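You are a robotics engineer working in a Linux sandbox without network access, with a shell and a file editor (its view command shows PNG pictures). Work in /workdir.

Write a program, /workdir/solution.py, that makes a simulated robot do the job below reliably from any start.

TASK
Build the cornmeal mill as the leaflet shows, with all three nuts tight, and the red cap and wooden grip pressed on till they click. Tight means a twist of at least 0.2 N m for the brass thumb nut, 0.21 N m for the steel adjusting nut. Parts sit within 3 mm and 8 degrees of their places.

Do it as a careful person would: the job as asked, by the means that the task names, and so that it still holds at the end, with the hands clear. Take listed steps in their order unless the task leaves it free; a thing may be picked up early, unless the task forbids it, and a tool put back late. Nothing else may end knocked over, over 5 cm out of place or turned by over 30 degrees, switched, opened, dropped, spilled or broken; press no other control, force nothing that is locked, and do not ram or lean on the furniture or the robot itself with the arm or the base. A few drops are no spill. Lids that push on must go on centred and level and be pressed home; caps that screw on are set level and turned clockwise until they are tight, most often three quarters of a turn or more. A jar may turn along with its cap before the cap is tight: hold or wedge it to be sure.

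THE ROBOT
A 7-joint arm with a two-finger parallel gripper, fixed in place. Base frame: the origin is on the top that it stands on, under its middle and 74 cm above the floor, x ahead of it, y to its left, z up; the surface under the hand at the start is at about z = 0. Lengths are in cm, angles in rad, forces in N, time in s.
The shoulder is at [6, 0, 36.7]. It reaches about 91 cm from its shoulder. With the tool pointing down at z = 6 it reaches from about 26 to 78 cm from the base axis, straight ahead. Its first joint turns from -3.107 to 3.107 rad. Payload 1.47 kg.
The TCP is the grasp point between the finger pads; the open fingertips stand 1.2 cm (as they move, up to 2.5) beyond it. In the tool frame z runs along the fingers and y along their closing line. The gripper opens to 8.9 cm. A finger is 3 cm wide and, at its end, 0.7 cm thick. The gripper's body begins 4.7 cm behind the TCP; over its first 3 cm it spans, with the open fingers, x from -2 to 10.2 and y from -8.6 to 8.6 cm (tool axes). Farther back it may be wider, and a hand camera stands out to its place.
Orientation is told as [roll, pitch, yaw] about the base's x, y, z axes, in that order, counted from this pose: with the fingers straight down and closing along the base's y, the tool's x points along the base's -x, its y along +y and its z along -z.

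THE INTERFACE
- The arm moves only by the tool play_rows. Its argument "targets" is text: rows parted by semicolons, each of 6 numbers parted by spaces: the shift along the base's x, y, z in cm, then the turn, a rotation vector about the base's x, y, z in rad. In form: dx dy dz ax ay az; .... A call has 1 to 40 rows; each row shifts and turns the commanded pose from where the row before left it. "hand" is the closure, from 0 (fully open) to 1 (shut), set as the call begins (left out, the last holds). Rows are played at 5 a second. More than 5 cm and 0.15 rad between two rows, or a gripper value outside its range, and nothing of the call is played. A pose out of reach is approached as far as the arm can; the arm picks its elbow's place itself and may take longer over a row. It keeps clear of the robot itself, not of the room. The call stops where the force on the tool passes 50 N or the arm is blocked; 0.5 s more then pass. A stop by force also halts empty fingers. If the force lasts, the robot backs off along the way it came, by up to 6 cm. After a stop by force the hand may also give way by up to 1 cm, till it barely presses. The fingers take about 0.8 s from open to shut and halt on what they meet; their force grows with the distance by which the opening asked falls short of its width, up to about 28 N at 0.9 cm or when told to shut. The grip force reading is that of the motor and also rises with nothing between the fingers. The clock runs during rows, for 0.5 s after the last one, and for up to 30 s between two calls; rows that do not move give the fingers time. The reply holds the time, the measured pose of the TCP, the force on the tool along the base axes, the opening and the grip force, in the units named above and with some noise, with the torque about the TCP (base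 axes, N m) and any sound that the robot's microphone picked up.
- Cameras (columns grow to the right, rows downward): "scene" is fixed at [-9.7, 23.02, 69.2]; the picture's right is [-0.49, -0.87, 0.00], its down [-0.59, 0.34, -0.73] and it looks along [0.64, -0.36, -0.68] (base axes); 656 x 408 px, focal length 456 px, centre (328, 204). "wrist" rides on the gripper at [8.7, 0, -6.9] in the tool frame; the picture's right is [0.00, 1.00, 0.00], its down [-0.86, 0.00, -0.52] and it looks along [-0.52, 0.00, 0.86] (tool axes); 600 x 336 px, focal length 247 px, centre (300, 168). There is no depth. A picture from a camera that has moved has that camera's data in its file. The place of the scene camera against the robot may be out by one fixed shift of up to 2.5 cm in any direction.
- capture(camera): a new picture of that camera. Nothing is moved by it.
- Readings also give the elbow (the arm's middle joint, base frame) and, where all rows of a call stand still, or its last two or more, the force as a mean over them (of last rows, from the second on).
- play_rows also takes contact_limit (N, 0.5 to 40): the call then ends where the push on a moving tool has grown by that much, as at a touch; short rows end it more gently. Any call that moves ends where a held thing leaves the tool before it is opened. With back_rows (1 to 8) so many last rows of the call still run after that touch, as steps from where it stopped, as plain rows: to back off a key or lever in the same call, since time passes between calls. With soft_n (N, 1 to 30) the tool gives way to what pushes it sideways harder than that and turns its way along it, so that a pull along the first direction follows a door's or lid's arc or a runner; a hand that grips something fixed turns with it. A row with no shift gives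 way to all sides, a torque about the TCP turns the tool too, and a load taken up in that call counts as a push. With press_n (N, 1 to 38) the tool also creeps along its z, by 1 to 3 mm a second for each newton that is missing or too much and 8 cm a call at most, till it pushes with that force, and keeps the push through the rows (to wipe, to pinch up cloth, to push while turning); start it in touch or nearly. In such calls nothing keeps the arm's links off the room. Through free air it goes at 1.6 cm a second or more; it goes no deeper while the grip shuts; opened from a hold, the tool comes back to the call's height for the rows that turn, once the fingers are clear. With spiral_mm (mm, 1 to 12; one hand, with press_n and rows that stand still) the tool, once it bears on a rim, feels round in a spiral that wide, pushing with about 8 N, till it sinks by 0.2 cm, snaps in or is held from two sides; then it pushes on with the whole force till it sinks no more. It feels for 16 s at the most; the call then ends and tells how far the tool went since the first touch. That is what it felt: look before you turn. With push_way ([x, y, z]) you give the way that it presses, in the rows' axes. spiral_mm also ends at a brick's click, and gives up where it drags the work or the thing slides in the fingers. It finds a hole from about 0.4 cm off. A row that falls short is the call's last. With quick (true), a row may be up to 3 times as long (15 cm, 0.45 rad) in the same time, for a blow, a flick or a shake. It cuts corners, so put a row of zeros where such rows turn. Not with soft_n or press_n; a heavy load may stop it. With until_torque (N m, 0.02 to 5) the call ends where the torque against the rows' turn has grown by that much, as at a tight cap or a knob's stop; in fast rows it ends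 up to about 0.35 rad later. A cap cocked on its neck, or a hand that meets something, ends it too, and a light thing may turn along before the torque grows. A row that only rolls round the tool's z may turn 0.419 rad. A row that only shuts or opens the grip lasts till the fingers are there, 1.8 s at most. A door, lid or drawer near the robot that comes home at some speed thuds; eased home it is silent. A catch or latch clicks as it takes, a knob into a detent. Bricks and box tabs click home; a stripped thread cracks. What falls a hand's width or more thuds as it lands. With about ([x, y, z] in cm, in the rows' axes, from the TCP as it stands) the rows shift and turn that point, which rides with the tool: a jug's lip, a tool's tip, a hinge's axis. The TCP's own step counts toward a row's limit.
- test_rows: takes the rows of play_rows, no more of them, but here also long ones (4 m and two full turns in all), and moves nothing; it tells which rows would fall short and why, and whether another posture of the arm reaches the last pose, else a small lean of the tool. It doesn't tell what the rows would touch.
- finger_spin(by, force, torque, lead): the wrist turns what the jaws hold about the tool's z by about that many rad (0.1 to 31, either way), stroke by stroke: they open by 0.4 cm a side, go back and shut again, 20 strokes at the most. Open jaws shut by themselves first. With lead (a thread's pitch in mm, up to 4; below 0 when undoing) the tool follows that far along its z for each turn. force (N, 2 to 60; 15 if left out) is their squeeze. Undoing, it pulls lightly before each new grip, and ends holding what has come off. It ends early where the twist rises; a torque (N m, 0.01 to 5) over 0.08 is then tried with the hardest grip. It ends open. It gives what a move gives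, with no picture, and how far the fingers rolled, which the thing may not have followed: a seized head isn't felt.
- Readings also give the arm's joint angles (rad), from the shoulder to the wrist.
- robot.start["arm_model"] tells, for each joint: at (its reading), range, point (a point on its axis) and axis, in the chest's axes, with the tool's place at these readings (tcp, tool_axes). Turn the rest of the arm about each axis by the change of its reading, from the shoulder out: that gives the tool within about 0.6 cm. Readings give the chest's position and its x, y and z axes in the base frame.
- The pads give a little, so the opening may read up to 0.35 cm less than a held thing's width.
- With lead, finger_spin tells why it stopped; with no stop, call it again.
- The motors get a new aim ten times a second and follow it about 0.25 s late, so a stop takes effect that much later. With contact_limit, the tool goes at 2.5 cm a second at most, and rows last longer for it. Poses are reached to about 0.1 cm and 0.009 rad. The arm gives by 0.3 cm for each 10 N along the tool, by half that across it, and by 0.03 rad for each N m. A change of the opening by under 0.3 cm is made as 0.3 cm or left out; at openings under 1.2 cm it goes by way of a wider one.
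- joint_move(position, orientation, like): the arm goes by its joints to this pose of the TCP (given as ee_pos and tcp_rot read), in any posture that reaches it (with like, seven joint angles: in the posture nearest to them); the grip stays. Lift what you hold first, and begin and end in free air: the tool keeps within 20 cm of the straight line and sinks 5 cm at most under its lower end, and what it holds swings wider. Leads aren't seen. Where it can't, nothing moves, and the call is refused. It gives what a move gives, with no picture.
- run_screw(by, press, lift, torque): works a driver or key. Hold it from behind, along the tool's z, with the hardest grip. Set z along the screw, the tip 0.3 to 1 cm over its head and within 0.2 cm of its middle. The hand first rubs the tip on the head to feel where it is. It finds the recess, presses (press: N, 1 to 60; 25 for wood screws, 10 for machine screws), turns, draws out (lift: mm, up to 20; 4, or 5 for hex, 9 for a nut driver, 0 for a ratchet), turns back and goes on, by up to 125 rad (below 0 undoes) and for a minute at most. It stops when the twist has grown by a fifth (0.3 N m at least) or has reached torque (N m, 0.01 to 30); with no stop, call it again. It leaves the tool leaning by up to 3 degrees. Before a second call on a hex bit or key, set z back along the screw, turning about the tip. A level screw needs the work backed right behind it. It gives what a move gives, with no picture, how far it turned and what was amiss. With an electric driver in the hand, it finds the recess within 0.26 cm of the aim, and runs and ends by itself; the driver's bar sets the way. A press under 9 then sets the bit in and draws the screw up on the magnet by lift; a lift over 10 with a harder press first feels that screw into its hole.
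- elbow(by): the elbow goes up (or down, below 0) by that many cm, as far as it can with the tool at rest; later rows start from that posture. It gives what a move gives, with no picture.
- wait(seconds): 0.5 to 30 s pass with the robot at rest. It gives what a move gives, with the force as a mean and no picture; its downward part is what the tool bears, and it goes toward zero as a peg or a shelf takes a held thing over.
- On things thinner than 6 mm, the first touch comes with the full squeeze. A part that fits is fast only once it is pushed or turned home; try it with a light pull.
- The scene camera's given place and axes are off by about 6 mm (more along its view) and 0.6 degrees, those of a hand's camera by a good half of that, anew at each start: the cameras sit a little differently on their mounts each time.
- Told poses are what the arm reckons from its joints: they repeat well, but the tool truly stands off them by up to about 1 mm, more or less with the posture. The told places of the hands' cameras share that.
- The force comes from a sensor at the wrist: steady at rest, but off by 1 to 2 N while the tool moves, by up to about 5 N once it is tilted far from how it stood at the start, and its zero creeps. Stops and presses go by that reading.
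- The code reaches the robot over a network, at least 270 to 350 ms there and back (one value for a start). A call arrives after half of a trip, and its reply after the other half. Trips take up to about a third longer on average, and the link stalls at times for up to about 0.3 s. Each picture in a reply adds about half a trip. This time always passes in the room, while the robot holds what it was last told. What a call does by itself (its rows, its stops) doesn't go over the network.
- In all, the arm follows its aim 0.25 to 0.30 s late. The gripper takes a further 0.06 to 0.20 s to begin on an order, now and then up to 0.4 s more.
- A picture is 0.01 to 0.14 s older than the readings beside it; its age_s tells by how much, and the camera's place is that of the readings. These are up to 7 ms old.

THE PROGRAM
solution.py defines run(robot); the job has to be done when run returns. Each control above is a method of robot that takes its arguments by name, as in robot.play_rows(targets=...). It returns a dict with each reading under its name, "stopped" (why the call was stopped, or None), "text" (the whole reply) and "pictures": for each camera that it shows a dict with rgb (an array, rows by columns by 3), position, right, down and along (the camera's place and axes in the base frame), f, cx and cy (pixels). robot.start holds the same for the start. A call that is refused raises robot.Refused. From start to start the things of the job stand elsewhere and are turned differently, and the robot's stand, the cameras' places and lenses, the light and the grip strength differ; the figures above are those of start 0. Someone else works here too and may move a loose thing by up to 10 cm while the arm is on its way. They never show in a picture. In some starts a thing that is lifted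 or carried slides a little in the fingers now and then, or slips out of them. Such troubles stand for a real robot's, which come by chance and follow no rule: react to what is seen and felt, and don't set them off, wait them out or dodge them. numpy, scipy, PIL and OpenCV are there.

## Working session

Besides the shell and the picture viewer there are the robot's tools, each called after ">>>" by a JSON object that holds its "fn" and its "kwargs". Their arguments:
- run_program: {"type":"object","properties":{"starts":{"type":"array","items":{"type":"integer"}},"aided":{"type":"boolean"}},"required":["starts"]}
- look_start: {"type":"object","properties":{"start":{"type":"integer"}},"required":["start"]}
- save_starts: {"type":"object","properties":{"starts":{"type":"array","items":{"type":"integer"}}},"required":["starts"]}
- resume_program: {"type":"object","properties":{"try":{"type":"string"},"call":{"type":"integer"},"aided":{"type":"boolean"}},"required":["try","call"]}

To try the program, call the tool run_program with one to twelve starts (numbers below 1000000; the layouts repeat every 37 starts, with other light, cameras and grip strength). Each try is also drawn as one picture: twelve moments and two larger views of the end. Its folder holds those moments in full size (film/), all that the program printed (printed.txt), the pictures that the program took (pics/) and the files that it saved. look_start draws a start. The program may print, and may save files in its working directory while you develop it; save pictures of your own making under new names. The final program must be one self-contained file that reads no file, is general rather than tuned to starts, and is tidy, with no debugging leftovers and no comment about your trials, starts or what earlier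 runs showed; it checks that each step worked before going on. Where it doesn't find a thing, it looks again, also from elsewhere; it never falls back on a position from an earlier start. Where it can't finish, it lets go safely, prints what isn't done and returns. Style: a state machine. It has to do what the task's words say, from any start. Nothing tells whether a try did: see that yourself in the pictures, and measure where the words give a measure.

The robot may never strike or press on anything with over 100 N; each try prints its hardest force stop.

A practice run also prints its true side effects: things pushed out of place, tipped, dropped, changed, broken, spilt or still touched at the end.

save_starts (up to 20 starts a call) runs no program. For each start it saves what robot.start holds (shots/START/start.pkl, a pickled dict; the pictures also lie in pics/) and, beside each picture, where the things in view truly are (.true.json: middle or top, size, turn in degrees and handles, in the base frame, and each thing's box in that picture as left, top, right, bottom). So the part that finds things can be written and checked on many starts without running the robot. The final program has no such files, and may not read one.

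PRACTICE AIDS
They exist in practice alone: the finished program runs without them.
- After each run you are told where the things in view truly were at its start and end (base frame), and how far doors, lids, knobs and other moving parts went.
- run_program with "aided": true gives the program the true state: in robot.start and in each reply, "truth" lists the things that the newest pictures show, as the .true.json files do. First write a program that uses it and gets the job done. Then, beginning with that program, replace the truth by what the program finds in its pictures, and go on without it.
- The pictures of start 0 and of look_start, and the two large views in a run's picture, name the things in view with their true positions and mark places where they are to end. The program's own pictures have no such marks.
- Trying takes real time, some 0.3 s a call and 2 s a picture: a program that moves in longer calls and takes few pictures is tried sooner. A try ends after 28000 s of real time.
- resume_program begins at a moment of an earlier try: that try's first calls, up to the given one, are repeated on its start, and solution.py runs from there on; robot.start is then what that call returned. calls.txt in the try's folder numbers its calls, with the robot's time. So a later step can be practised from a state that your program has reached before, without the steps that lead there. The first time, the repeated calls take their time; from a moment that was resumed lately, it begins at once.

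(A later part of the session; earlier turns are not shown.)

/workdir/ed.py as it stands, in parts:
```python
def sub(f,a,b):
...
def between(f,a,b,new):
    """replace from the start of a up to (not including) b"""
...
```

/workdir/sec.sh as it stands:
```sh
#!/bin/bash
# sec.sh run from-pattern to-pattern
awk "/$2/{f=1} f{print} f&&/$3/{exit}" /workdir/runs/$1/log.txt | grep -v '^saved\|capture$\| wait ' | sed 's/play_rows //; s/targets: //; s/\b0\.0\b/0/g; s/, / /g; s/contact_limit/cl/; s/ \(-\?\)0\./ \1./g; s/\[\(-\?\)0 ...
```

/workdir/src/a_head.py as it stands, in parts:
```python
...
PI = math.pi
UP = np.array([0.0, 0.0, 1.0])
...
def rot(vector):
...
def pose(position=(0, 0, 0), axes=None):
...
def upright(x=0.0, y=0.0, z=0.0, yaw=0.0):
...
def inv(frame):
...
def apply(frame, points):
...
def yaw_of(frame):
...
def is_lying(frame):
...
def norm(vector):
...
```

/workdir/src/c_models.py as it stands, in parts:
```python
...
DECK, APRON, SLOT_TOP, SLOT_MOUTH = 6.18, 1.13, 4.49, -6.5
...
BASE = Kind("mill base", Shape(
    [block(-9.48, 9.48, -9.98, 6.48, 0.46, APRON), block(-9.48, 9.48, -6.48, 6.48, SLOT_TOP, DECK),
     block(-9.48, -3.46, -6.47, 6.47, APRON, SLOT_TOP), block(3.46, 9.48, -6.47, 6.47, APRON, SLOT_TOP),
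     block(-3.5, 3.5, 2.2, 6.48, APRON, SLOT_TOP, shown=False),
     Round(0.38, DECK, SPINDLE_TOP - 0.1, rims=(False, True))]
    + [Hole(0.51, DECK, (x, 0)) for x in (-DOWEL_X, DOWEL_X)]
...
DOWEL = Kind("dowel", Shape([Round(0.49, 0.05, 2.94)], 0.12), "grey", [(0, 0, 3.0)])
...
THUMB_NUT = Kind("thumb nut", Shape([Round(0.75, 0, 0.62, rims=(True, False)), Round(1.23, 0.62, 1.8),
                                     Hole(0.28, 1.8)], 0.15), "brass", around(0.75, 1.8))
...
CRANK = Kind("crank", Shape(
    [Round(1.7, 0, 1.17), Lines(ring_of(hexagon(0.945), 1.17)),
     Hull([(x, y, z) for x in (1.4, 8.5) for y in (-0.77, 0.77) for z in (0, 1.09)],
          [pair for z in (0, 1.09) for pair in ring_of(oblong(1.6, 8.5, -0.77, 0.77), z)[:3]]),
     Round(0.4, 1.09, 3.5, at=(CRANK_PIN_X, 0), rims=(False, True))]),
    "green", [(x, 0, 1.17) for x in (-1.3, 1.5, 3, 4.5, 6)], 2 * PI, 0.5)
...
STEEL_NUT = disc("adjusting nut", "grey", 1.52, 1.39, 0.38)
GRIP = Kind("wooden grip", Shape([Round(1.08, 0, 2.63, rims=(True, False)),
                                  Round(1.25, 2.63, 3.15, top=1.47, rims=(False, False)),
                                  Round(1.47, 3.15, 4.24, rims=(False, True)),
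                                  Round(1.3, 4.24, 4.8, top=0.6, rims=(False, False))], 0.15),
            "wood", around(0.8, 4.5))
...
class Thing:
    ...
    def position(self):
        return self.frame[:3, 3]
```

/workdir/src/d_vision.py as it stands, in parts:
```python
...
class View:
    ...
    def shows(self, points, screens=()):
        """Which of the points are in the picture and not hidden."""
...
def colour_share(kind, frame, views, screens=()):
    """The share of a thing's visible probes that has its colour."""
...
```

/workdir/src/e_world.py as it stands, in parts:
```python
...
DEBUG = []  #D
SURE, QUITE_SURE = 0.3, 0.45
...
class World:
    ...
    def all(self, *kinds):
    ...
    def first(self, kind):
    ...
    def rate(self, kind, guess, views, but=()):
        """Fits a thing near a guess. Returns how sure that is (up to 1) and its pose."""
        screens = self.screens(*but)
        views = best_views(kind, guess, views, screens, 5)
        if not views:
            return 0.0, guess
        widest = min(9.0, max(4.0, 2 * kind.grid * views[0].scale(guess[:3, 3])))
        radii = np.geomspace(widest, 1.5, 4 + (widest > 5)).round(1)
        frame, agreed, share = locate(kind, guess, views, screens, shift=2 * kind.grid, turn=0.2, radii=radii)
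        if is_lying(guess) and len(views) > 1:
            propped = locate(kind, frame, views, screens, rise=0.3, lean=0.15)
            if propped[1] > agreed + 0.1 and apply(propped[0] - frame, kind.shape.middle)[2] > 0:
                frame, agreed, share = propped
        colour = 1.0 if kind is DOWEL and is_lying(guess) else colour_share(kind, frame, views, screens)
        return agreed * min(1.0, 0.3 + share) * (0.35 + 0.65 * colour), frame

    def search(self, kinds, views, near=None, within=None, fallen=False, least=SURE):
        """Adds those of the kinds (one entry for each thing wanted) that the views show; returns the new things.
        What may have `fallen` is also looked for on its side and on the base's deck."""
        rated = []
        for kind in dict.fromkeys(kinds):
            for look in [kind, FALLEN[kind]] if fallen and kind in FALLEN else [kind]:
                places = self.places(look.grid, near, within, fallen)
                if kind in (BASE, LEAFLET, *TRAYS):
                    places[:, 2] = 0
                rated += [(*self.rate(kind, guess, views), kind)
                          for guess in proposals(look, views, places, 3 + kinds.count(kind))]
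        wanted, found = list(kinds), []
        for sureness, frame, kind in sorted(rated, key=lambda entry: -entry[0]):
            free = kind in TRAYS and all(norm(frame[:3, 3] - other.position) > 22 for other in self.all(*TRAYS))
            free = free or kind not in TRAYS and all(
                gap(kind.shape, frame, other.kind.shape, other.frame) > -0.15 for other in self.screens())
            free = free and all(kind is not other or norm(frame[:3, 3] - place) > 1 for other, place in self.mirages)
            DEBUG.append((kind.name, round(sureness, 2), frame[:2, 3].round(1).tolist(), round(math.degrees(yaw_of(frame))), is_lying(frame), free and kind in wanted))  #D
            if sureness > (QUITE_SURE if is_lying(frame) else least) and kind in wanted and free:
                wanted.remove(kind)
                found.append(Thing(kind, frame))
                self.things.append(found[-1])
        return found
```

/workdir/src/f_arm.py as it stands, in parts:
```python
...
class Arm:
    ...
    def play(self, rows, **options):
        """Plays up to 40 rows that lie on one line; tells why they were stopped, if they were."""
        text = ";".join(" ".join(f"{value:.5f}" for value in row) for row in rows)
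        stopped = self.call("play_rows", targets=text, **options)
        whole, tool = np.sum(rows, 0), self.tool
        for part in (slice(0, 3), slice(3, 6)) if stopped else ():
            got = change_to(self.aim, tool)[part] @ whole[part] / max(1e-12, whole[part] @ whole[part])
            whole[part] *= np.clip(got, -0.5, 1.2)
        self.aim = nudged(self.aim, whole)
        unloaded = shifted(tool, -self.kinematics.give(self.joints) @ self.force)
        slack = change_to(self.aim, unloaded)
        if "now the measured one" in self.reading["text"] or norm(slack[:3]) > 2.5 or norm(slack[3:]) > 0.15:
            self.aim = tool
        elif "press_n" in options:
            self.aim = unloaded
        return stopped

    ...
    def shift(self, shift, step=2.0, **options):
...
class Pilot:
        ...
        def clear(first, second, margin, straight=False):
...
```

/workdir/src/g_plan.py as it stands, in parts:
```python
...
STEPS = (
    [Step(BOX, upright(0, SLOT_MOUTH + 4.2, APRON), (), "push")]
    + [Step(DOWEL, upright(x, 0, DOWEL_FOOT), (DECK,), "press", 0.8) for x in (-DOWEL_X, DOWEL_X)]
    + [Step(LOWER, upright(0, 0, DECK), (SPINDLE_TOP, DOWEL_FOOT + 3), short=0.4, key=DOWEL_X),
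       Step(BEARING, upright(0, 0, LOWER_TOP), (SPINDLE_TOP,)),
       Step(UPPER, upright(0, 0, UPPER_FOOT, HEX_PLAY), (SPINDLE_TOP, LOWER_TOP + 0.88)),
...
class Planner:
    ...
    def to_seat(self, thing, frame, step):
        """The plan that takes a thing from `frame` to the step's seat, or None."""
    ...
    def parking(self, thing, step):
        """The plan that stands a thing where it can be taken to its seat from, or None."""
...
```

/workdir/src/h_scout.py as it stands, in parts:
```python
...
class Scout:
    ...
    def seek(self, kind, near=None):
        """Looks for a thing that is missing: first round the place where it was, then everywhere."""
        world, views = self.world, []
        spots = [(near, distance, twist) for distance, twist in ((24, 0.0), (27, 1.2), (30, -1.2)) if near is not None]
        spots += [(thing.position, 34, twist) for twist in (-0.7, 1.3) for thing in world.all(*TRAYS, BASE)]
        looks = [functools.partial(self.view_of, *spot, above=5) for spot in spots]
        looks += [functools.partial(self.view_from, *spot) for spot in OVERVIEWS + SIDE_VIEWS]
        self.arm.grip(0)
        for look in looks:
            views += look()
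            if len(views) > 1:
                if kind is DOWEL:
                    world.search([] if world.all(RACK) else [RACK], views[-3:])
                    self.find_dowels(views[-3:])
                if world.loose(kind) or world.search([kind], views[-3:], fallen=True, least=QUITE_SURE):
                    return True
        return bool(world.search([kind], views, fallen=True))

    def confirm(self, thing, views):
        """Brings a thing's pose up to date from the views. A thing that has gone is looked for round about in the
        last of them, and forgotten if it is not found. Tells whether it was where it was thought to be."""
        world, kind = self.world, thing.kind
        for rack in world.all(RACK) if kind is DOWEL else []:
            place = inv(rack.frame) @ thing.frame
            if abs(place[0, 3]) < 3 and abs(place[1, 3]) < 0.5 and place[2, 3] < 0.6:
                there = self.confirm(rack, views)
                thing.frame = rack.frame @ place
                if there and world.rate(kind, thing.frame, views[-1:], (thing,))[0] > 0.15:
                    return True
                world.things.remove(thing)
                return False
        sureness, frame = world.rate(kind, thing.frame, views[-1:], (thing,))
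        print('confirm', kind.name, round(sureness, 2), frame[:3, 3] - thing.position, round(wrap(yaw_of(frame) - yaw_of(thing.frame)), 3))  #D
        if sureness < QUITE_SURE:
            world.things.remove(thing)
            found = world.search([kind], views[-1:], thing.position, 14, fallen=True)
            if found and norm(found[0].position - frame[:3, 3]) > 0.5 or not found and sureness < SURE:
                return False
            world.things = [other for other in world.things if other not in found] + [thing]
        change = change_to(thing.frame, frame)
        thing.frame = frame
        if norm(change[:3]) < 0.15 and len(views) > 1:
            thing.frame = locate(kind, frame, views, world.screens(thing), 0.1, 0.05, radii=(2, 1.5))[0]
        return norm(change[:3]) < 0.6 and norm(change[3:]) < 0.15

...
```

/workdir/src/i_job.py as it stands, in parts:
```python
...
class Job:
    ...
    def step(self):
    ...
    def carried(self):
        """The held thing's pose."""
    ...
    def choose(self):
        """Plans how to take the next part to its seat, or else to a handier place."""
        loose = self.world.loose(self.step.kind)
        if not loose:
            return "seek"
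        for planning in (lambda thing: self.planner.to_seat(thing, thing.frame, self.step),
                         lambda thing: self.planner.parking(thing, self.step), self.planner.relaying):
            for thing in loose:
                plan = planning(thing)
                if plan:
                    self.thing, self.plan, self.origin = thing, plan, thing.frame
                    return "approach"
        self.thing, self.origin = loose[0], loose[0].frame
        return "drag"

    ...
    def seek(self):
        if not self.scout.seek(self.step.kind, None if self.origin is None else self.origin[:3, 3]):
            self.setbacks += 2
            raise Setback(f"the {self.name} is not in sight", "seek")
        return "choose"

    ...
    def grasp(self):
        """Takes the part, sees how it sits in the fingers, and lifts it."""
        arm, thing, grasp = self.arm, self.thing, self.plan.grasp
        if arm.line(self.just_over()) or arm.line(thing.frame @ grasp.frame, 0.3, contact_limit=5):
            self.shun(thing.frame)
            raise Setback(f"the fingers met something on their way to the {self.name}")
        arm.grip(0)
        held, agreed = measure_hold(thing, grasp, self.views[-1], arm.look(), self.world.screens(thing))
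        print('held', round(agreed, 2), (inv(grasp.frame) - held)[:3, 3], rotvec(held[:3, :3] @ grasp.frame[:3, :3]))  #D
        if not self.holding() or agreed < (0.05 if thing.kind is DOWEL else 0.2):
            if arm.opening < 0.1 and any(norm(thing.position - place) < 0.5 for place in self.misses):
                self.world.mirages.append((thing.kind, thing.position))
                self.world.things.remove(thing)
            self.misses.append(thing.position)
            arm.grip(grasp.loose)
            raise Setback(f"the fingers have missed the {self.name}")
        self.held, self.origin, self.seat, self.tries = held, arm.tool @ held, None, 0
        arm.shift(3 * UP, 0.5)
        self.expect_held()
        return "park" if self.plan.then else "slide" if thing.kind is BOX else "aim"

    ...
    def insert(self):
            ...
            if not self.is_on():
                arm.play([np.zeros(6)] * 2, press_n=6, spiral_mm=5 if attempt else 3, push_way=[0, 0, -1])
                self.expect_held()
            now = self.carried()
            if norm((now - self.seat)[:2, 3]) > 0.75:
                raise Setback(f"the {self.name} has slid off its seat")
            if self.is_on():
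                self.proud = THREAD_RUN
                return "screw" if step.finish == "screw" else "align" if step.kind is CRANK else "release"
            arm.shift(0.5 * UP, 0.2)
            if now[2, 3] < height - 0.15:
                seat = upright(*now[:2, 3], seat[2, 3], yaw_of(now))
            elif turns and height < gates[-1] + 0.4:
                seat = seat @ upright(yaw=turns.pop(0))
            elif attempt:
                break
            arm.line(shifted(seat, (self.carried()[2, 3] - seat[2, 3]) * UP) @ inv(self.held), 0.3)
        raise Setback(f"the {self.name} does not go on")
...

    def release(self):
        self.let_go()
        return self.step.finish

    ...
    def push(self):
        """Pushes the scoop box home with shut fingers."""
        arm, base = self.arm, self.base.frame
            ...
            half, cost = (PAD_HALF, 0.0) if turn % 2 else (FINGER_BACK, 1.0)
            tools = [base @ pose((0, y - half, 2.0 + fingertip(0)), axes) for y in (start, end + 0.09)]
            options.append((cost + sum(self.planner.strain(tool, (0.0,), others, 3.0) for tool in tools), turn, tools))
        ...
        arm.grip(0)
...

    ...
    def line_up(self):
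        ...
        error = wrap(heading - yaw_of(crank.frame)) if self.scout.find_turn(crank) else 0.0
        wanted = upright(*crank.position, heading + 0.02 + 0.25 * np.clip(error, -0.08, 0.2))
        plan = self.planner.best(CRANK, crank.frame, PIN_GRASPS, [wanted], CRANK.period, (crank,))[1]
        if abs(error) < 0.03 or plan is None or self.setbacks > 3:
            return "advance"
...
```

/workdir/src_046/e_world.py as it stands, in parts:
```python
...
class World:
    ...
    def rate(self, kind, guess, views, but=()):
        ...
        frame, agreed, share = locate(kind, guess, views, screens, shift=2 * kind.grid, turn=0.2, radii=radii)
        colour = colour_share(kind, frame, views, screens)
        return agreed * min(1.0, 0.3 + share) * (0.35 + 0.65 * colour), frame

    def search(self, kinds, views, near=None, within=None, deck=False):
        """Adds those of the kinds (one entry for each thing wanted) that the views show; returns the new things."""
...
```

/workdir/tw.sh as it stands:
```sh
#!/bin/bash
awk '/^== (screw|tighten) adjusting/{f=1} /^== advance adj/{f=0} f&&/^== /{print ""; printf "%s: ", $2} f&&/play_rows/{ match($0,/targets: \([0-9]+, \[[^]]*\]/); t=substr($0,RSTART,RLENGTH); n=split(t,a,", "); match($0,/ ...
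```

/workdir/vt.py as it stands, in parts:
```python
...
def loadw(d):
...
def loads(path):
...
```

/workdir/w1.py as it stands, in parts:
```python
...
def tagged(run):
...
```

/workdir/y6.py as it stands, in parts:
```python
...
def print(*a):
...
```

View /workdir/v.png

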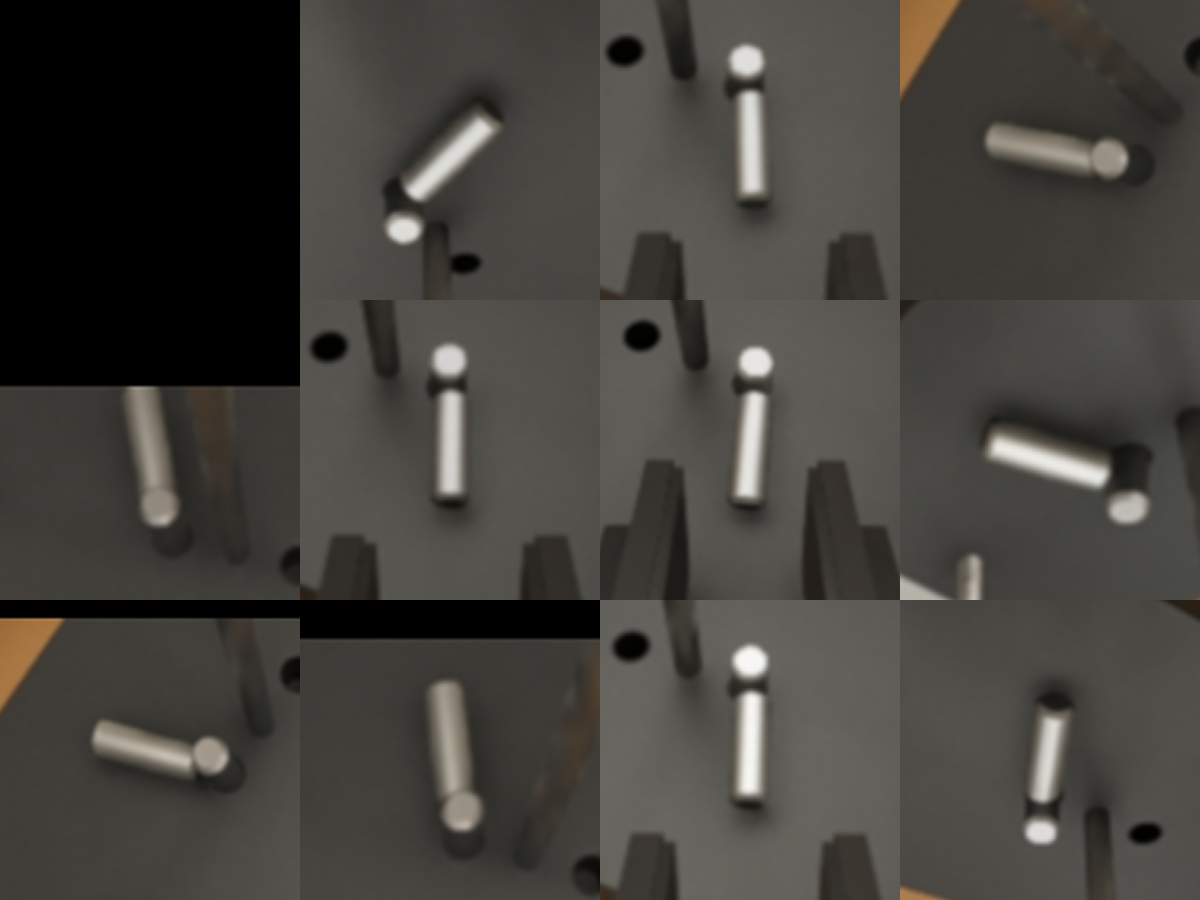

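```bash
cd /workdir && export OMP_NUM_THREADS=1 OPENBLAS_NUM_THREADS=1 && cat > z5.py <<'EOF'
exec(open('w1.py').read())
T=tagged('050_start38')
S,W,K,P=loads('050_start38/st_178')
keep=list(W.things)
Ft=upright(40.2,33.4,6.68,np.radians(23+90))@pose(axes=rot((0,PI/2,0)))@pose((0,0,-1.5))
for v,t in T[-13:]:
    W.things=list(keep); DEBUG.clear()
    s,F=W.rate(DOWEL,Ft,[v])
    f=W.search([DOWEL],[v],np.array([40.2,33.4,0]),14,fallen=True)
    print(t['n'],'true',round(s,2),(apply(F,(0,0,1.5))-apply(Ft,(0,0,1.5)))[:2].round(2),'|',' '.join(f"{d[1]}@{d[2]}{'L' if d[4] else 'U'}{'' if d[5] else 'x'}" for d in DEBUG[:4]),'found' if f else '')
EOF
python3 z5.py; sed -n 1,153p src/b_solids.py | grep -n "def \|class "; grep -n "def distance" -A14 src/b_solids.py | tail -32
```

```text
184 true 0.42 [-0.02 -0.01] | 0.54@[41.1, 31.6]U 0.44@[44.4, 31.6]Lx 0.42@[41.4, 31.4]Lx 0.38@[40.9, 32.2]Lx found
189 true 0.0 [0. 0.] | 0.28@[46.7, 24.8]L 0.11@[49.8, 25.7]U 0.07@[51.3, 25.7]U 0.05@[48.7, 23.7]Ux 
195 true 0.56 [-0.14 -0.04] | 0.56@[40.6, 32.0]L 0.56@[39.5, 34.7]Lx 0.41@[42.0, 31.0]Lx 0.29@[39.7, 32.4]Ux found
202 true 0.46 [0.07 0.03] | 0.66@[45.3, 27.6]L 0.46@[41.0, 32.1]Lx 0.38@[39.4, 34.7]Lx 0.36@[40.8, 32.4]Ux found
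208 true 0.73 [-0.    0.03] | 0.73@[40.8, 32.1]L 0.73@[39.6, 34.8]Lx 0.36@[41.2, 31.1]Ux 0.3@[44.3, 30.6]Ux found
211 true 0.76 [-0.06  0.1 ] | 0.77@[39.6, 34.9]L 0.66@[40.9, 31.7]Lx 0.29@[41.4, 31.1]Ux 0.29@[45.0, 30.5]Ux found
218 true 0.48 [0.1  0.03] | 0.68@[44.5, 29.1]Lx 0.68@[42.8, 31.6]Lx 0.43@[39.4, 34.7]L 0.38@[40.8, 32.4]U found
221 true 0.33 [0.22 0.04] | 0.67@[43.4, 31.0]L 0.6@[42.6, 31.7]Lx 0.42@[40.8, 32.2]Ux 0.41@[39.4, 34.6]Lx found
228 true 0.58 [0.01 0.07] | 0.68@[41.2, 27.6]L 0.38@[40.5, 31.7]Lx 0.33@[39.1, 34.4]Lx 0.19@[42.0, 32.9]Ux found
234 true 0.58 [-0.02 -0.01] | 0.58@[40.8, 32.0]L 0.53@[39.6, 34.7]Lx 0.28@[43.6, 30.5]Ux 0.23@[40.8, 30.9]Ux found
237 true 0.71 [0.03 0.04] | 0.73@[40.9, 32.1]L 0.71@[39.6, 34.8]Lx 0.28@[44.4, 30.5]Ux 0.27@[41.2, 31.0]Ux found
244 true 0.33 [0.19 0.1 ] | 0.66@[42.7, 31.6]Lx 0.43@[41.0, 32.1]L 0.41@[39.4, 34.7]L 0.4@[40.7, 32.4]U found
251 true 0.53 [0.08 0.02] | 0.48@[39.6, 34.7]L 0.35@[40.2, 32.8]Ux 0.22@[35.2, 31.8]Ux 0.14@[42.4, 34.1]Ux found
3:def line_samples(a, b, step):
10:def circle_samples(radius, z, at, step):
17:def ring_of(corners, z):
22:def oblong(x0, x1, y0, y1):
26:def hexagon(radius):
30:class Lines:
34:    def __init__(self, segments):
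37:    def edges(self, eye, step):
41:class Hole:
45:    def __init__(self, radius, z, at=(0, 0)):
48:    def edges(self, eye, step):
52:class Hull(Lines):
55:    def __init__(self, corners, segments=()):
66:    def skin(self, step):
70:class Round:
73:    def __init__(self, radius, z0, z1, top=None, at=(0, 0), rims=(True, True)):
83:    def side(self, angle, step):
87:    def edges(self, eye, step):
96:    def skin(self, step):
102:def prism(corners, z0, z1, shown=True):
107:def block(x0, x1, y0, y1, z0, z1, shown=True):
111:class Shape:
114:    def __init__(self, pieces, step=0.2):
121:    def hides(self, points, eye, grow=-0.02):
139:    def edges(self, eye, step=None):
146:    def distance(self, points, cap=3.0):
146:    def distance(self, points, cap=3.0):
147-        """About how near the nearest of the points comes, up to `cap`; below zero if one is inside."""
148-        points = points[np.all((points > self.low - cap) & (points < self.high + cap), axis=1)]
149-        if not len(points):
150-            return cap
151-        return min(cap, *(float((points @ s.planes[:, :3].T - s.planes[:, 3]).max(1).min()) for s in self.solids))
152-
153-
```

```bash
cd /workdir && cat ed.py && cat > e1.py <<'EOF'
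exec(open('ed.py').read())
sub('e', '''        colour = 1.0 if kind is DOWEL and is_lying(guess) else colour_share(kind, frame, views, screens)
''', '''        colour = colour_share(kind, frame, views, screens)
        if kind is DOWEL and is_lying(guess):
            colour = max(view.shows(apply(frame, kind.shape.middle * [[0.5], [1], [1.5]]), screens).mean() for view in views)
''')
sub('e', '''            free = free and all(kind is not other or norm(frame[:3, 3] - place) > 1 for other, place in self.mirages)
''', '''            taken = self.mirages + [(other.kind, other.position) for other in self.things]
            free = free and all(kind is not other or norm(frame[:2, 3] - place[:2]) > 0.6 for other, place in taken)
''')
sub('e', "if sureness > (QUITE_SURE if is_lying(frame) else least) and", "if sureness > max(least, QUITE_SURE * is_lying(frame)) and")
sub('h', '''            found = world.search([kind], views[-1:], thing.position, 14, fallen=True)
''', '''            found = world.search([kind], views[-1:], thing.position, 14, True, max(SURE, sureness + 0.1))
''')
sub('h', '''        world, views = self.world, []
        spots =''', '''        world, views, known = self.world, [], len(self.world.all(kind))
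        spots =''')
sub('h', "if world.loose(kind) or world.search(", "if len(world.all(kind)) > known or world.search(")
sub('c', '''        return self.frame[:3, 3]
''', '''        return self.frame[:3, 3]

    def alike(self):
        """The poses that it can be taken to have: a lying dowel is the same from both ends."""
        if self.kind is DOWEL and is_lying(self.frame):
            return [self.frame, self.frame @ pose(DOWEL.height * UP, rot((0, PI, 0)))]
        return [self.frame]
''')
between('i', '''        """Plans how to take the next part to its seat, or else''', '''        self.thing, self.origin = loose[0], loose[0].frame''', '''        """Plans how to take the next part to its seat, or else to a handier place. Of two like parts, one that has
        been lost is found first, and one that has fallen on the base is taken first."""
        kind, planner = self.step.kind, self.planner
        loose = self.world.loose(kind)
        lost = len(loose) < sum(step.kind is kind for step in STEPS[self.done:])
        if not loose or lost and self.origin is not None and self.setbacks < 3:
            return "seek"
        loose = [thing for thing in loose if thing.position[2] > SLOT_TOP] or loose
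        plannings = (lambda thing: planner.to_seat(thing, thing.frame, self.step),
                     lambda thing: planner.parking(thing, self.step), planner.relaying)
        for planning, thing in itertools.product(plannings, loose):
            for frame in thing.alike():
                thing.frame = frame
                plan = planning(thing)
                if plan:
                    self.thing, self.plan, self.origin = thing, plan, frame
                    return "approach"
''')
EOF
python3 e1.py && grep -n "def choose" -A24 src/i_job.py | tail -12; export OMP_NUM_THREADS=1 OPENBLAS_NUM_THREADS=1; python3 z5.py; cat z4.py | head -40
```

```text
def sub(f,a,b):
    f='/workdir/src/'+[n for n in __import__('os').listdir('/workdir/src') if n.startswith(f)][0]
    s=open(f).read(); assert s.count(a)==1,(f,s.count(a),a); open(f,'w').write(s.replace(a,b))
def between(f,a,b,new):
    """replace from the start of a up to (not including) b"""
    f='/workdir/src/'+[n for n in __import__('os').listdir('/workdir/src') if n.startswith(f)][0]
    s=open(f).read(); assert s.count(a)==1,(f,s.count(a),a); i=s.index(a); j=len(s) if b is None else s.index(b,i+1); open(f,'w').write(s[:i]+new+s[j:])
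154-                thing.frame = frame
155-                plan = planning(thing)
156-                if plan:
157-                    self.thing, self.plan, self.origin = thing, plan, frame
158-                    return "approach"
159-        self.thing, self.origin = loose[0], loose[0].frame
160-        return "drag"
161-
162-    def drag(self):
163-        """Drags a part that can't be taken into the open, with the shut fingers on its top."""
164-        arm, thing = self.arm, self.thing
165-        tool, way = self.planner.dragging(thing) or (None, None)
184 true 0.42 [-0.02 -0.01] | 0.54@[41.1, 31.6]Ux 0.38@[40.9, 32.2]L 0.3@[39.3, 34.7]L 0.25@[44.4, 31.6]Lx 
189 true 0.0 [0. 0.] | 0.28@[46.7, 24.8]L 0.11@[49.8, 25.7]U 0.07@[51.3, 25.7]U 0.05@[48.7, 23.7]Ux 
195 true 0.56 [-0.14 -0.04] | 0.56@[40.6, 32.0]L 0.56@[39.5, 34.7]Lx 0.41@[42.0, 31.0]Lx 0.29@[39.7, 32.4]Ux found
202 true 0.46 [0.07 0.03] | 0.46@[41.0, 32.1]L 0.38@[39.4, 34.7]Lx 0.36@[40.8, 32.4]Ux 0.23@[45.3, 27.6]Lx found
208 true 0.73 [-0.    0.03] | 0.73@[40.8, 32.1]L 0.73@[39.6, 34.8]Lx 0.36@[41.2, 31.1]Ux 0.3@[44.3, 30.6]Ux found
211 true 0.76 [-0.06  0.1 ] | 0.77@[39.6, 34.9]L 0.66@[40.9, 31.7]Lx 0.29@[41.4, 31.1]Ux 0.29@[45.0, 30.5]Ux found
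218 true 0.48 [0.1  0.03] | 0.43@[39.4, 34.7]L 0.38@[40.8, 32.4]U 0.24@[44.5, 29.1]Lx 0.24@[42.8, 31.6]Lx found
221 true 0.33 [0.22 0.04] | 0.42@[40.8, 32.2]U 0.41@[39.4, 34.6]Lx 0.23@[43.4, 31.0]Lx 0.21@[42.6, 31.7]Lx found
228 true 0.58 [0.01 0.07] | 0.38@[40.5, 31.7]L 0.33@[39.1, 34.4]L 0.24@[41.2, 27.6]L 0.19@[42.0, 32.9]U 
234 true 0.58 [-0.02 -0.01] | 0.58@[40.8, 32.0]L 0.53@[39.6, 34.7]Lx 0.28@[43.6, 30.5]Ux 0.23@[40.8, 30.9]Ux found
237 true 0.71 [0.03 0.04] | 0.73@[40.9, 32.1]L 0.71@[39.6, 34.8]Lx 0.28@[44.4, 30.5]Ux 0.27@[41.2, 31.0]Ux found
244 true 0.33 [0.19 0.1 ] | 0.43@[41.0, 32.1]L 0.41@[39.4, 34.7]L 0.4@[40.7, 32.4]U 0.23@[42.7, 31.6]Lx found
251 true 0.53 [0.08 0.02] | 0.48@[39.6, 34.7]L 0.35@[40.2, 32.8]Ux 0.22@[35.2, 31.8]Ux 0.14@[42.4, 34.1]Ux found
exec(open('w1.py').read())
ims=[]
for run,st,kind,a,b in (('048_start15',75,DOWEL,75,112),('048_start11',75,DOWEL,75,97)):
    VT=[(v,t) for v,t in tagged(run) if a<=t['n']<=b]
    S,W,K,P=loads(f'{run}/st_{st}')
    seek=[v for v,t in VT if t['state']=='seek']; app=[v for v,t in VT if t['state']!='seek']
    T=[x for v,t in VT for x in t['truth'] if NAMES.get(x['name']) is kind and x['tilt']>45]; print(T[-1:] and {k:T[-1][k] for k in ('centre','yaw','tilt')})
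    c=T[-1]['centre']; G=max((W.rate(kind,upright(c[0],c[1],.4,y)@FALLEN[kind].rest,seek[:4]) for y in np.arange(12)*PI/12),key=lambda r:r[0]); print('true',G[0],apply(G[1],(0,0,1.5)),lean_of(G[1]))
    for k in (2,3,4):
        S,W,K,P=loads(f'{run}/st_{st}'); DEBUG.clear(); f=W.search([kind],seek[:k][-3:],fallen=True); print(run,k,[d[1:] for d in DEBUG[:4]], f and (apply(f[0].frame,(0,0,1.5)),round(lean_of(f[0].frame),2)))
    for v in seek[:2]+app[:2]: ims.append(crop(v,kind,G[1],220,pad=2)); print(round(W.rate(kind,G[1],[v],f)[0],2),end=' ')
    while len(ims)%4: ims.append(ims[0]*0)
grid(ims,4,'z.png')
```

```bash
cd /workdir && cat > e1.py <<'EOF'
exec(open('ed.py').read())
sub('i', '''is not in sight", "seek")''', '''is not in sight", "choose")''')
sub('h', "or not found and sureness < SURE:", "or not found and sureness < least:")
sub('h', "            world.things.remove(thing)\n            found = world.search([kind], views[-1:], thing.position, 14, True", "            world.things.remove(thing)\n            least = 0.2 if kind is DOWEL else SURE\n            found = world.search([kind], views[-1:], thing.position, 14, True")
EOF
python3 e1.py; awk '/== line_up/{f=1} f{print} /== advance adjusting/{exit}' runs/050_start44/log.txt | grep -v '^saved\|capture$\| wait \|joint_move' | grep '^turn\|^twists\|^line_up\|^==\|cl: 15\|contact_limit: 15' | cut -c1-330 | sed 's/play_rows //; s/targets: //'; python3 ev.py 050_start44 050_start43 | cut -c1-200
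```

```text
== line_up adjusting nut
turn 0.7 -49.95754935644128
  #944 t1705.1 {(13, [1.307, 1.424, 0.0, 0.0, 0.0, 0.258]), contact_limit: 15} -> [65.18, -14.14, 19.45] [0.007, -0.004, 2.789] F [-5.6, -3.8, 0.8] M [-0.22, -0.13, 0.04] o 0.8 27.8    || burr[59.1, -9.6, 12.4] y-34 t0 z8.1; crank[62.0, -11.7, 17.4] y-37 t0 z15.6; spacer[59.1, -9.5, 17.2] y-86 t0 z16.8; nut[59
line_up: the crank was not in line
== try_nut adjusting nut
twists [0.23 0.24 0.25 0.28 0.3 ] 0.1499999999999999
== line_up adjusting nut
turn 0.69 -44.65302432310421
  #983 t1767.9 {(8, [0.695, 0.812, 0.0, 0.0, 0.0, 0.143]), contact_limit: 15} -> [65.07, -14.28, 19.43] [0.007, -0.007, 2.763] F [-7.6, -2.6, 1.5] M [-0.19, -0.18, 0.01] o 0.8 27.5    
line_up: the crank was not in line
== try_nut adjusting nut
twists [0.24 0.25 0.25 0.34 0.34] 0.1499999999999999
== line_up adjusting nut
turn 0.69 -42.9923657097185
  #1012 t1819.7 {(6, [0.512, 0.612, 0.0, 0.0, 0.0, 0.106]), contact_limit: 15} -> [64.99, -14.36, 19.43] [0.005, -0.009, 2.756] F [-7.4, -2.7, 0.1] M [-0.2, -0.15, 0.02] o 0.8 28.0    || nut[59.1, -9.6, 18.4] y-151 t0 z17.7
line_up: the crank was not in line
== try_nut adjusting nut
twists [0.08 0.1  0.22 0.29 0.3 ] 0.1499999999999999
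== line_up adjusting nut
turn 0.7 -40.99519605595321
  #1041 t1870.6 {(4, [0.298, 0.365, 0.0, 0.0, 0.0, 0.063]), contact_limit: 15} -> [65.09, -14.31, 19.45] [0.005, 0.002, 2.749] F [-4.3, -4.2, 0.4] M [-0.17, -0.19, 0.03] o 0.8 27.5    
line_up: the crank was not in line
== try_nut adjusting nut
twists [0.06 0.12 0.13 0.29 0.37] 0.1499999999999999
== line_up adjusting nut
turn 0.68 -40.246635777884684
== advance adjusting nut
050_start44 box 0.18,0.05 | burr 0.11,0.02 | beari 0.05,0.09 | burr 0.11,0.02 | housi 0.13,0.16 | hoppe 0.19,0.08 | crank 0.26,-0.01 | space 0.05,0.09 | nut 0.04,-0.05 | cap 0.04,-0.05 | grip 0.06,-0.
050_start43 box 0.11,0.00 | burr 0.10,0.02 | beari 0.10,0.02 | burr 0.03,-0.05 | housi 0.10,0.02 | hoppe 0.24,0.01 | crank 0.17,0.00 | space 0.03,0.09 | nut 0.03,-0.05 | cap 0.03,-0.05 | grip 0.09,-0.
```

```bash
cd /workdir && cat > lu.py <<'EOF'
import re,glob,sys
for f in sorted(glob.glob('runs/0[4-9]*/log.txt')):
    L=open(f).read().split('\n'); out=[]; crank=nut=None; on=False
    for l in L:
        m=re.search(r'crank\[[^\]]*\] y(-?\d+)',l); crank=int(m[1]) if m else crank
        m=re.search(r'nut\[[^\]]*, 1[89]\.\d\] y(-?\d+)',l); nut=int(m[1]) if m else nut
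        if l.startswith('== line_up'): out.append(f'| c{crank} n{nut}'); on=True
        if l.startswith('== try_nut'): out.append(f'-> c{crank} n{nut}')
        if on and l.startswith('twists'): out.append(l.split()[-3]+','+l.split()[-2])
        if l.startswith('== advance'): on=False
    if len(out)>1: print(f[5:-8],' '.join(out))
EOF
python3 lu.py; python3 ev.py 050_start44 050_start43 050_start42 050_start45 050_start17| grep -o 'crank[^|]*\|grip[^|]*' | tr '\n' ' '
```

```text
042_start5 | c17 nNone | c5 nNone
043_start5 | c-7 n-178 0.32,0.34] | c-6 n174 0.3,0.31] | c-2 n175 0.33,0.34] | c-4 n170 0.35,0.42] | c-7 n168
044_start5 | c-7 n-178 -> c1 n-170 0.28,0.29] | c1 n-173
045_start0 | c-73 n-115 -> c-53 n-95 0.3,0.32] | c-56 n-104
045_start2 | c92 n-73 -> c92 n-63 0.33,0.38] | c92 n-63
045_start4 | c-133 n-1 -> c-112 n-1 0.3,0.33] | c-113 n-2
045_start8 | c2 n-153 -> c2 n-150 0.3,] | c2 n-154
045_start9 | c-25 n12 -> c-7 n12 0.36,0.38] | c-8 n8
046_start11 | c10 n-137 -> c14 n-137 0.28,0.35] | c14 n-138
046_start12 | c-36 n107 -> c-36 n107 0.34,0.36] | c-35 n106 -> c-35 n106 0.34,0.36] | c-35 n105 -> c-35 n105 0.38,0.42] | c-35 n101 -> c-35 n101 0.37,0.49] | c-35 n100
046_start13 | c24 n2 -> c28 n2 0.32,0.33] | c27 n0
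050_start43 | c-48 n95 -> c-44 n95 0.38,0.43] | c-45 n91 -> c-45 n91 0.39,0.47] | c-45 n89
050_start44 | c-50 n-145 -> c-37 n-132 0.3,] | c-40 n-147 -> c-40 n-147 0.34,0.34] | c-40 n-153 -> c-40 n-151 0.3,] | c-40 n-154 -> c-40 n-154 0.29,0.37] | c-40 n-154
050_start45 | c3 n-143 -> c7 n-143 0.26,0.31] | c7 n-144
crank 0.26,-0.01  grip 0.06,-0.13 crank 0.17,0.00  grip 0.09,-0.26 crank 0.10,0.05  grip 0.00,-0.05 crank 0.21,0.08  grip 0.03,0.07 crank 0.15,0.09  grip -0.02,0.16 
```

```bash
cd /workdir && cat ev.py; cat > lu.py <<'EOF'
import re,glob,sys,pickle,math
exec(open('vt.py').read())
for f in sorted(glob.glob('runs/04[5-9]*/log.txt')+glob.glob('runs/05*/log.txt')):
    L=open(f).read().split('\n'); out=[]; crank=turn=None
    if not any(l.startswith('== line_up') for l in L): continue
    for l in L:
        m=re.search(r'crank\[[^\]]*\] y(-?\d+)',l); crank=int(m[1]) if m else crank
        if l.startswith('turn '): turn=float(l.split()[2])
        if l.startswith('== advance adj'): out.append(crank)
    W,D=loadw(f.split('/')[1]); h=np.degrees(yaw_of(W.first(BASE).frame))
    print(f[5:-8],'base %.1f seen %.1f'%(h,turn-h),'true then',out,'end',crank)
EOF
python3 lu.py
```

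```text
exec(open('vt.py').read())
WANT={'meal scoop box':(0,-2.3),'green burr housing':(0,0),'cream hopper':(0,0),'black spacer':(0,0),'steel adjusting nut':(0,0),'red spindle cap':(0,0),'wooden crank grip':(7.5,0),'green crank':(0,0),'upper grinding burr':(0,0),'lower grinding burr':(0,0),'bronze bearing':(0,0)}
for run in sys.argv[1:]:
    D=pickle.load(open(f'runs/{run}/survey.pkl','rb')); now=D['now']; now=list(now.values()) if isinstance(now,dict) else now
    B=[tframe(t) for t in now if 'mill base' in t['name']][0]; out=[]
    for t in now:
        if t['name'] in WANT:
            F=inv(B)@tframe(t); d=F[:2,3]-WANT[t['name']]
            out.append(f"{t['name'].split()[-1][:5]} {d[0]:.2f},{d[1]:.2f}")
    print(run,' | '.join(out))
045_start0 base -55.2 seen -1.2 true then [-56] end -56
045_start16 base 75.2 seen -0.9 true then [74] end 75
045_start2 base 101.0 seen 0.3 true then [92] end 92
045_start4 base -113.2 seen 0.9 true then [-113] end -113
045_start8 base 6.4 seen -1.2 true then [2] end 2
045_start9 base -7.5 seen 1.0 true then [-8] end -8
046_start11 base 13.9 seen 0.2 true then [14] end 15
046_start12 base -34.7 seen -1.9 true then [-35] end -35
046_start13 base 27.2 seen -0.3 true then [27] end 26
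046_start15 base -155.4 seen -1.1 true then [-156] end -156
046_start18 base 165.6 seen 0.9 true then [166] end 166
050_start17 base -153.2 seen -1.2 true then [-154] end -152
050_start42 base -0.1 seen 0.0 true then [-1] end 0
050_start43 base -44.4 seen -1.1 true then [-45] end -46
050_start44 base -39.0 seen -1.2 true then [-40] end -40
050_start45 base 6.3 seen -0.8 true then [7] end 6
```

```bash
cd /workdir && W=215 ./sec.sh 050_start17 '== aim wooden' '== advance wooden' | sed 's/M \[[^]]*\]//; s/ t[0-9.]* / /' | grep -v joint_move | cut -c1-190; grep -n "def bear" -A42 src/f_arm.py
```

```text
== aim wooden grip
 #954 {(8 [-.002 -.095 21.05 -0 0 -0])} -> [62.19 -14.2 29.26] [.002 -.001 2.618] F [.2 -.6 -.3]  o 2.95 27.7 || grip[62.2 -14.2 26.8] y-45 t0 z24.4
 #957 {(2 [-0 0 -3.874])} -> [39.18 -5.45 25.41] [-.002 -.005 3.086] F [.2 -.3 .2]  o 2.95 27.8 || grip[39.2 -5.4 22.9] y-18 t0 z20.5
track .52 .53 [ .006 -.013 -.06 .004 -.007 -. ] 
base .81 [-.007 -.022 .01 ] [ . . -.]
rider .81 [-.014 -.048 -. ] .005
 #960 {(3 [2.939 -.098 .01 0 0 -0])} -> [42.12 -5.51 25.41] [-.002 -.004 3.088] F [0 -.5 -.3]  o 2.95 28.3 || grip[42.2 -5.5 22.9] y-18 t0 z20.5
== insert wooden grip
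true hold ('wooden crank grip' array([ .05 .01 -.02]) 0)
 #961 {(3 [0 0 -1.2]) cl: 5} -> [42.12 -5.52 24.22] [-.002 -.005 3.086] F [.1 -.7 -.1]  o 2.95 28.2 || grip[42.2 -5.5 21.7] y-18 t0 z19.3
 #962 {(11 [0 0 -.8]) cl: 3.5} -> [42.15 -5.52 23.86] [-.002 -.005 3.086] F [-.1 -.5 0]  o 2.95 27.8 row 8: touch || grip[42.2 -5.5 21.4] y-18 t0 z19.0
lowered [ .023 -.035 2.205] [-.1 -.5 . ]
track .45 .48 [-.014 .003 -.007 -.001 -.009 . ] 
lowered [ .038 -.045 2.225] [ . -.5 .2]
 #965 {(2 [0 0 0]) press_n: 6 spiral_mm: 3 } -> [42.1 -5.78 21.77] [-.007 .009 3.089] F [.4 -.5 .8]  o 2.95 28.0 row 2: it sank and bears again or is held from two sides; the tool went since
lowered [ .042 -.274 .116] [ .4 -.5 .8]
== release wooden grip
true hold ('wooden crank grip' array([ .04 -.03 .02]) 1)
 #966 {(4 [0 0 0]) hand: .5168539325842697} -> [42.1 -5.78 21.77] [-.007 .009 3.089] F [.1 -.4 -.1]  o 4.28 0 || grip[42.2 -5.7 19.3] y-17 t0 z16.9
 #967 {(4 [-.027 -.017 2.5])} -> [42.09 -5.76 24.29] [-.005 .01 3.089] F [.1 -.6 -.3]  o 4.28 .1 
== press wooden grip
 #968 {(2 [.036 .011 3.029 -.001 -0 .001])} -> [42.04 -5.72 27.2] [-.005 .008 3.089] F [.1 -.5 -.2]  o 4.28 .1 
 #970 {(1 [.024 -.004 -1.203])} -> [42.1 -5.51 26.1] [.002 0 -2.672] F [0 -.3 .2]  o 4.28 .1 
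 #971 {(4 [0 0 0]) hand: 1.0} -> [42.1 -5.49 26.09] [.002 0 -2.672] F [0 -.2 .2]  o 0 22.4 
 #972 {(5 [0 0 -1.6]) cl: 4} -> [42.12 -5.51 24.5] [0 0 -2.672] F [0 -.3 .1]  o 0 22.1 
 #973 {(17 [0 0 -1.016]) cl: 4} -> [42.15 -5.51 24.13] [.002 0 -2.672] F [-.3 -.3 1.0]  o 0 23.2 row 11: touch 
 #974 {(3 [-.101 .018 -.217])} -> [42.1 -5.5 24.11] [.003 .004 -2.672] F [.4 -.7 3.5]  o 0 23.0 || grip[42.2 -5.7 19.3] y-17 t1 z16.9
 #975 {(3 [-.076 .018 -.216])} -> [42.09 -5.51 24.07] [.005 .006 -2.672] F [.2 -.8 6.8]  o 0 22.7 || bearing[48.9 -2.2 8.4] y97 t0 z8.0; crank[45.7 -3.9 17.4] y-153 t1 z15.5
 #976 {(3 [-.07 .013 -.217])} -> [42.11 -5.48 24.03] [.007 .007 -2.672] F [-.5 -.8 10.4]  o 0 22.5 || grip[42.2 -5.7 19.2] y-17 t0 z16.8
 #977 {(3 [-.063 .012 -.217])} -> [42.09 -5.5 24.01] [.009 .009 -2.672] F [-.4 -.8 12.0]  o 0 22.5 || crank[45.7 -3.9 17.3] y-153 t1 z15.5; grip[42.2 -5.7 19.2] y-17 t1 z16.8
 #978 {(3 [-.039 .006 -.217])} -> [42.12 -5.51 23.97] [.009 .011 -2.672] F [-1.1 -1.3 16.0]  o 0 22.8 || burr[48.9 -2.2 12.4] y150 t1 z8.1; crank[45.7 -3.9 17.3] y-152 t1 z15.4
 #979 {(3 [-.073 .023 -.217])} -> [42.1 -5.51 23.86] [.01 .011 -2.672] F [-1.1 -1.4 18.2]  o 0 22.3 heard: snap || grip[42.2 -5.7 19.0] y-17 t0 z16.6
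pressed 1 [-.046 -.035 -.126] [-1.1 -1.4 18.2]
 #980 {(4 [.422 -.09 1.03])} -> [42.15 -5.52 23.95] [0 0 -2.672] F [-1.0 -.3 1.5]  o 0 22.9 || crank[45.7 -3.9 17.4] y-152 t1 z15.5; grip[42.2 -5.7 19.1] y-17 t1 z16.7
 #981 {(1 [0 0 2.0])} -> [42.14 -5.47 25.92] [.002 .002 -2.672] F [-.2 -.4 -.4]  o 0 23.0 || crank[45.7 -3.9 17.4] y-152 t0 z15.5
== advance wooden grip
25:def bearing(point):
26-    return math.atan2(point[1] - ARM_AXIS[1], point[0] - ARM_AXIS[0])
27-
28-
29-class Kinematics:
30-    """The arm's joints, from the model that the robot tells."""
31-
32-    def __init__(self, start):
33-        model, chest = start["arm_model"], np.array(start["chest position"])
34-        self.rest, self.limits = np.array(model["at"]), np.array(model["range"]).T
35-        self.points, self.axes = np.array(model["point"]) + chest, np.array(model["axis"], float)
36-        self.axes /= np.linalg.norm(self.axes, axis=1)[:, None]
37-        self.tool = pose(model["tcp"] + chest, Rotation.from_matrix(np.array(model["tool_axes"]).T).as_matrix())
38-
39-    def forward(self, joints):
40-        """The tool's pose, and a point on each joint's axis with its direction."""
41-        turn, shift, points, axes = np.eye(3), np.zeros(3), np.empty((7, 3)), np.empty((7, 3))
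42-        for k, change in enumerate(joints - self.rest):
43-            points[k], axes[k] = turn @ self.points[k] + shift, turn @ self.axes[k]
44-            turn = turn @ rot(self.axes[k] * change)
45-            shift = points[k] - turn @ self.points[k]
46-        return pose(shift, turn) @ self.tool, points, axes
47-
48-    def solve(self, target, seed=None, wrist=2.95):
49-        """Joint angles for a pose, well inside their ranges and with the elbow upright; None if there are none.
50-        The last joint keeps within `wrist`."""
51-        heading = bearing(target[:3, 3] - 24 * target[:3, 2])
52-        if seed is None:
53-            seed = (heading, 0.3, 0, 1.4, 0, 0.9, wrap(heading - math.atan2(-target[0, 1], target[1, 1]) - PI))
54-        joints = np.array(seed, float)
55-        for _ in range(40):
56-            tool, points, axes = self.forward(joints)
57-            error = np.r_[(target[:3, 3] - tool[:3, 3]) / 30, rotvec(target[:3, :3] @ tool[:3, :3].T)]
58-            slopes = np.vstack([np.cross(axes, tool[:3, 3] - points).T / 30, axes.T])
59-            pull = (np.clip(joints, -EASY, EASY) - joints) * (0, 0, 0.3, 0.6, 0.15, 0, 0.6)
60-            damping = np.eye(6) * (1e-5 + 0.05 * error @ error)
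61-            change = pull + slopes.T @ np.linalg.solve(slopes @ slopes.T + damping, error - slopes @ pull)
62-            if np.abs(change).max() < 4e-3 and np.abs(error).max() < 1e-3:
63-                break
64-            joints += change * min(1.0, 0.5 / np.abs(change).max())
65-            joints[:6] = np.clip(joints[:6], self.limits[0, :6] + 0.08, self.limits[1, :6] - 0.08)
66-            joints[6] = wrap(joints[6])
67-        return joints if np.abs(error).max() < 2e-3 and joints[3] > 0.55 and abs(joints[6]) < wrist else None
```

```bash
cd /workdir && cat > e1.py <<'EOF'
exec(open('ed.py').read())
sub('i', "(start, end + 0.09)", "(start, end + 0.06)")
sub('i', '''                return "screw" if step.finish == "screw" else "align" if step.kind is CRANK else "release"
''', '''                return {THUMB_NUT: "screw", STEEL_NUT: "screw", CRANK: "align", GRIP: "trim"}.get(step.kind, "release")
''')
sub('i', '''    def release(self):
''', '''    def trim(self):
        """Brings the crank into line by the grip, which may have pushed it aside as it went on."""
        base = self.base.frame
        aside = (inv(base) @ self.carried())[1, 3]
        print('trim', round(aside, 2))  #D
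        if abs(aside) > 0.08:
            self.arm.shift(-np.clip(1.2 * aside, -0.6, 0.6) * base[:3, 1], 0.06, contact_limit=10)
        self.seat = upright(*self.carried()[:2, 3], self.seat[2, 3], yaw_of(self.seat))
        return "release"

    def release(self):
''')
sub('i', "heading + 0.02 + 0.25 * np.clip(error, -0.08, 0.2))", "heading + 0.02 + np.clip(0.3 * error * (1 + self.setbacks), -0.02, 0.08))")
sub('i', "or plan is None or self.setbacks > 3:", "or plan is None or self.setbacks > 4:")
EOF
python3 e1.py; grep -n "def shift" -A8 src/f_arm.py; grep -n "def line" -A22 src/f_arm.py; awk 'length>120 && !/#D$/ {print FILENAME": "FNR}' src/*.py; cat build.sh; sed -n 100,108p runs/050_start38/calls.txt | cut -c1-150
```

```text
141:    def shift(self, shift, step=2.0, **options):
142-        return self.line(shifted(self.aim, shift), step, **options)
143-
144-    def press(self, place, most, floor, idle):
145-        """Pushes down along the upright line through `place`, by stages, till the tool has sunk to the height
146-        `floor`, something clicks, or it sinks no more under the force `most`. `idle` is the force reading without a
147-        touch."""
148-        clicks = self.clicks
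149-        for _ in range(40):
136:    def line(self, target, step=2.0, turn=0.12, **options):
137-        whole = change_to(self.aim, target)
138-        count = min(40, max(1, math.ceil(max(norm(whole[:3]) / step, norm(whole[3:]) / turn))))
139-        return self.play([whole / count] * count, **options)
140-
141-    def shift(self, shift, step=2.0, **options):
142-        return self.line(shifted(self.aim, shift), step, **options)
143-
144-    def press(self, place, most, floor, idle):
145-        """Pushes down along the upright line through `place`, by stages, till the tool has sunk to the height
146-        `floor`, something clicks, or it sinks no more under the force `most`. `idle` is the force reading without a
147-        touch."""
148-        clicks = self.clicks
149-        for _ in range(40):
150-            height, felt, give = self.tool[2, 3], self.force - idle, self.kinematics.give(self.joints)
151-            more = min(4.0, most - felt[2])
152-            target = shifted(place, -give @ np.r_[0.6 * felt[:2], max(0.0, felt[2]) + more])
153-            target[2, 3] = self.aim[2, 3] - more * give[2, 2]
154-            stopped = self.line(target, 0.08)
155-            rests = more < 2 and self.tool[2, 3] > height - 0.015
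156-            if stopped or rests or self.clicks > clicks or self.tool[2, 3] < floor:
157-                break
158-
src/e_world.py: 74
#!/bin/bash
# usage: build.sh final | build.sh "dict(until=3,resume='...')" [experiment.py]
cd /workdir
if [ "$1" = final ]; then cat src/[a-i]_*.py | grep -v '#D$' > solution.py
else (echo "import os; os.environ['OPENBLAS_NUM_THREADS']=os.environ['OMP_NUM_THREADS']='1'"; cat src/[a-i]_*.py dev_spy.py dev_tail.py $2; echo "DEV=${1:-dict()}") > solution.py; fi
python3 -m py_compile solution.py
100 186.2 s capture
101 188.5 s play_rows
102 191.3 s play_rows
103 193.0 s joint_move
104 194.9 s joint_move
105 196.7 s joint_move
106 198.8 s play_rows
107 199.5 s play_rows
108 202.2 s play_rows
```

```bash
cd /workdir && cat > e1.py <<'EOF'
exec(open('ed.py').read())
sub('e', '''            colour = max(view.shows(apply(frame, kind.shape.middle * [[0.5], [1], [1.5]]), screens).mean() for view in views)
''', '''            axis = apply(frame, np.outer((0.5, 1, 1.5), kind.shape.middle))
            colour = max(view.shows(axis, screens).mean() for view in views)
''')
EOF
python3 e1.py; ./build.sh "dict(until=4,resume='/workdir/runs/050_start38/st_107.pkl',save=('insert','screw','press','aim','recover','seek'))"
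```

```text
(no output)
```

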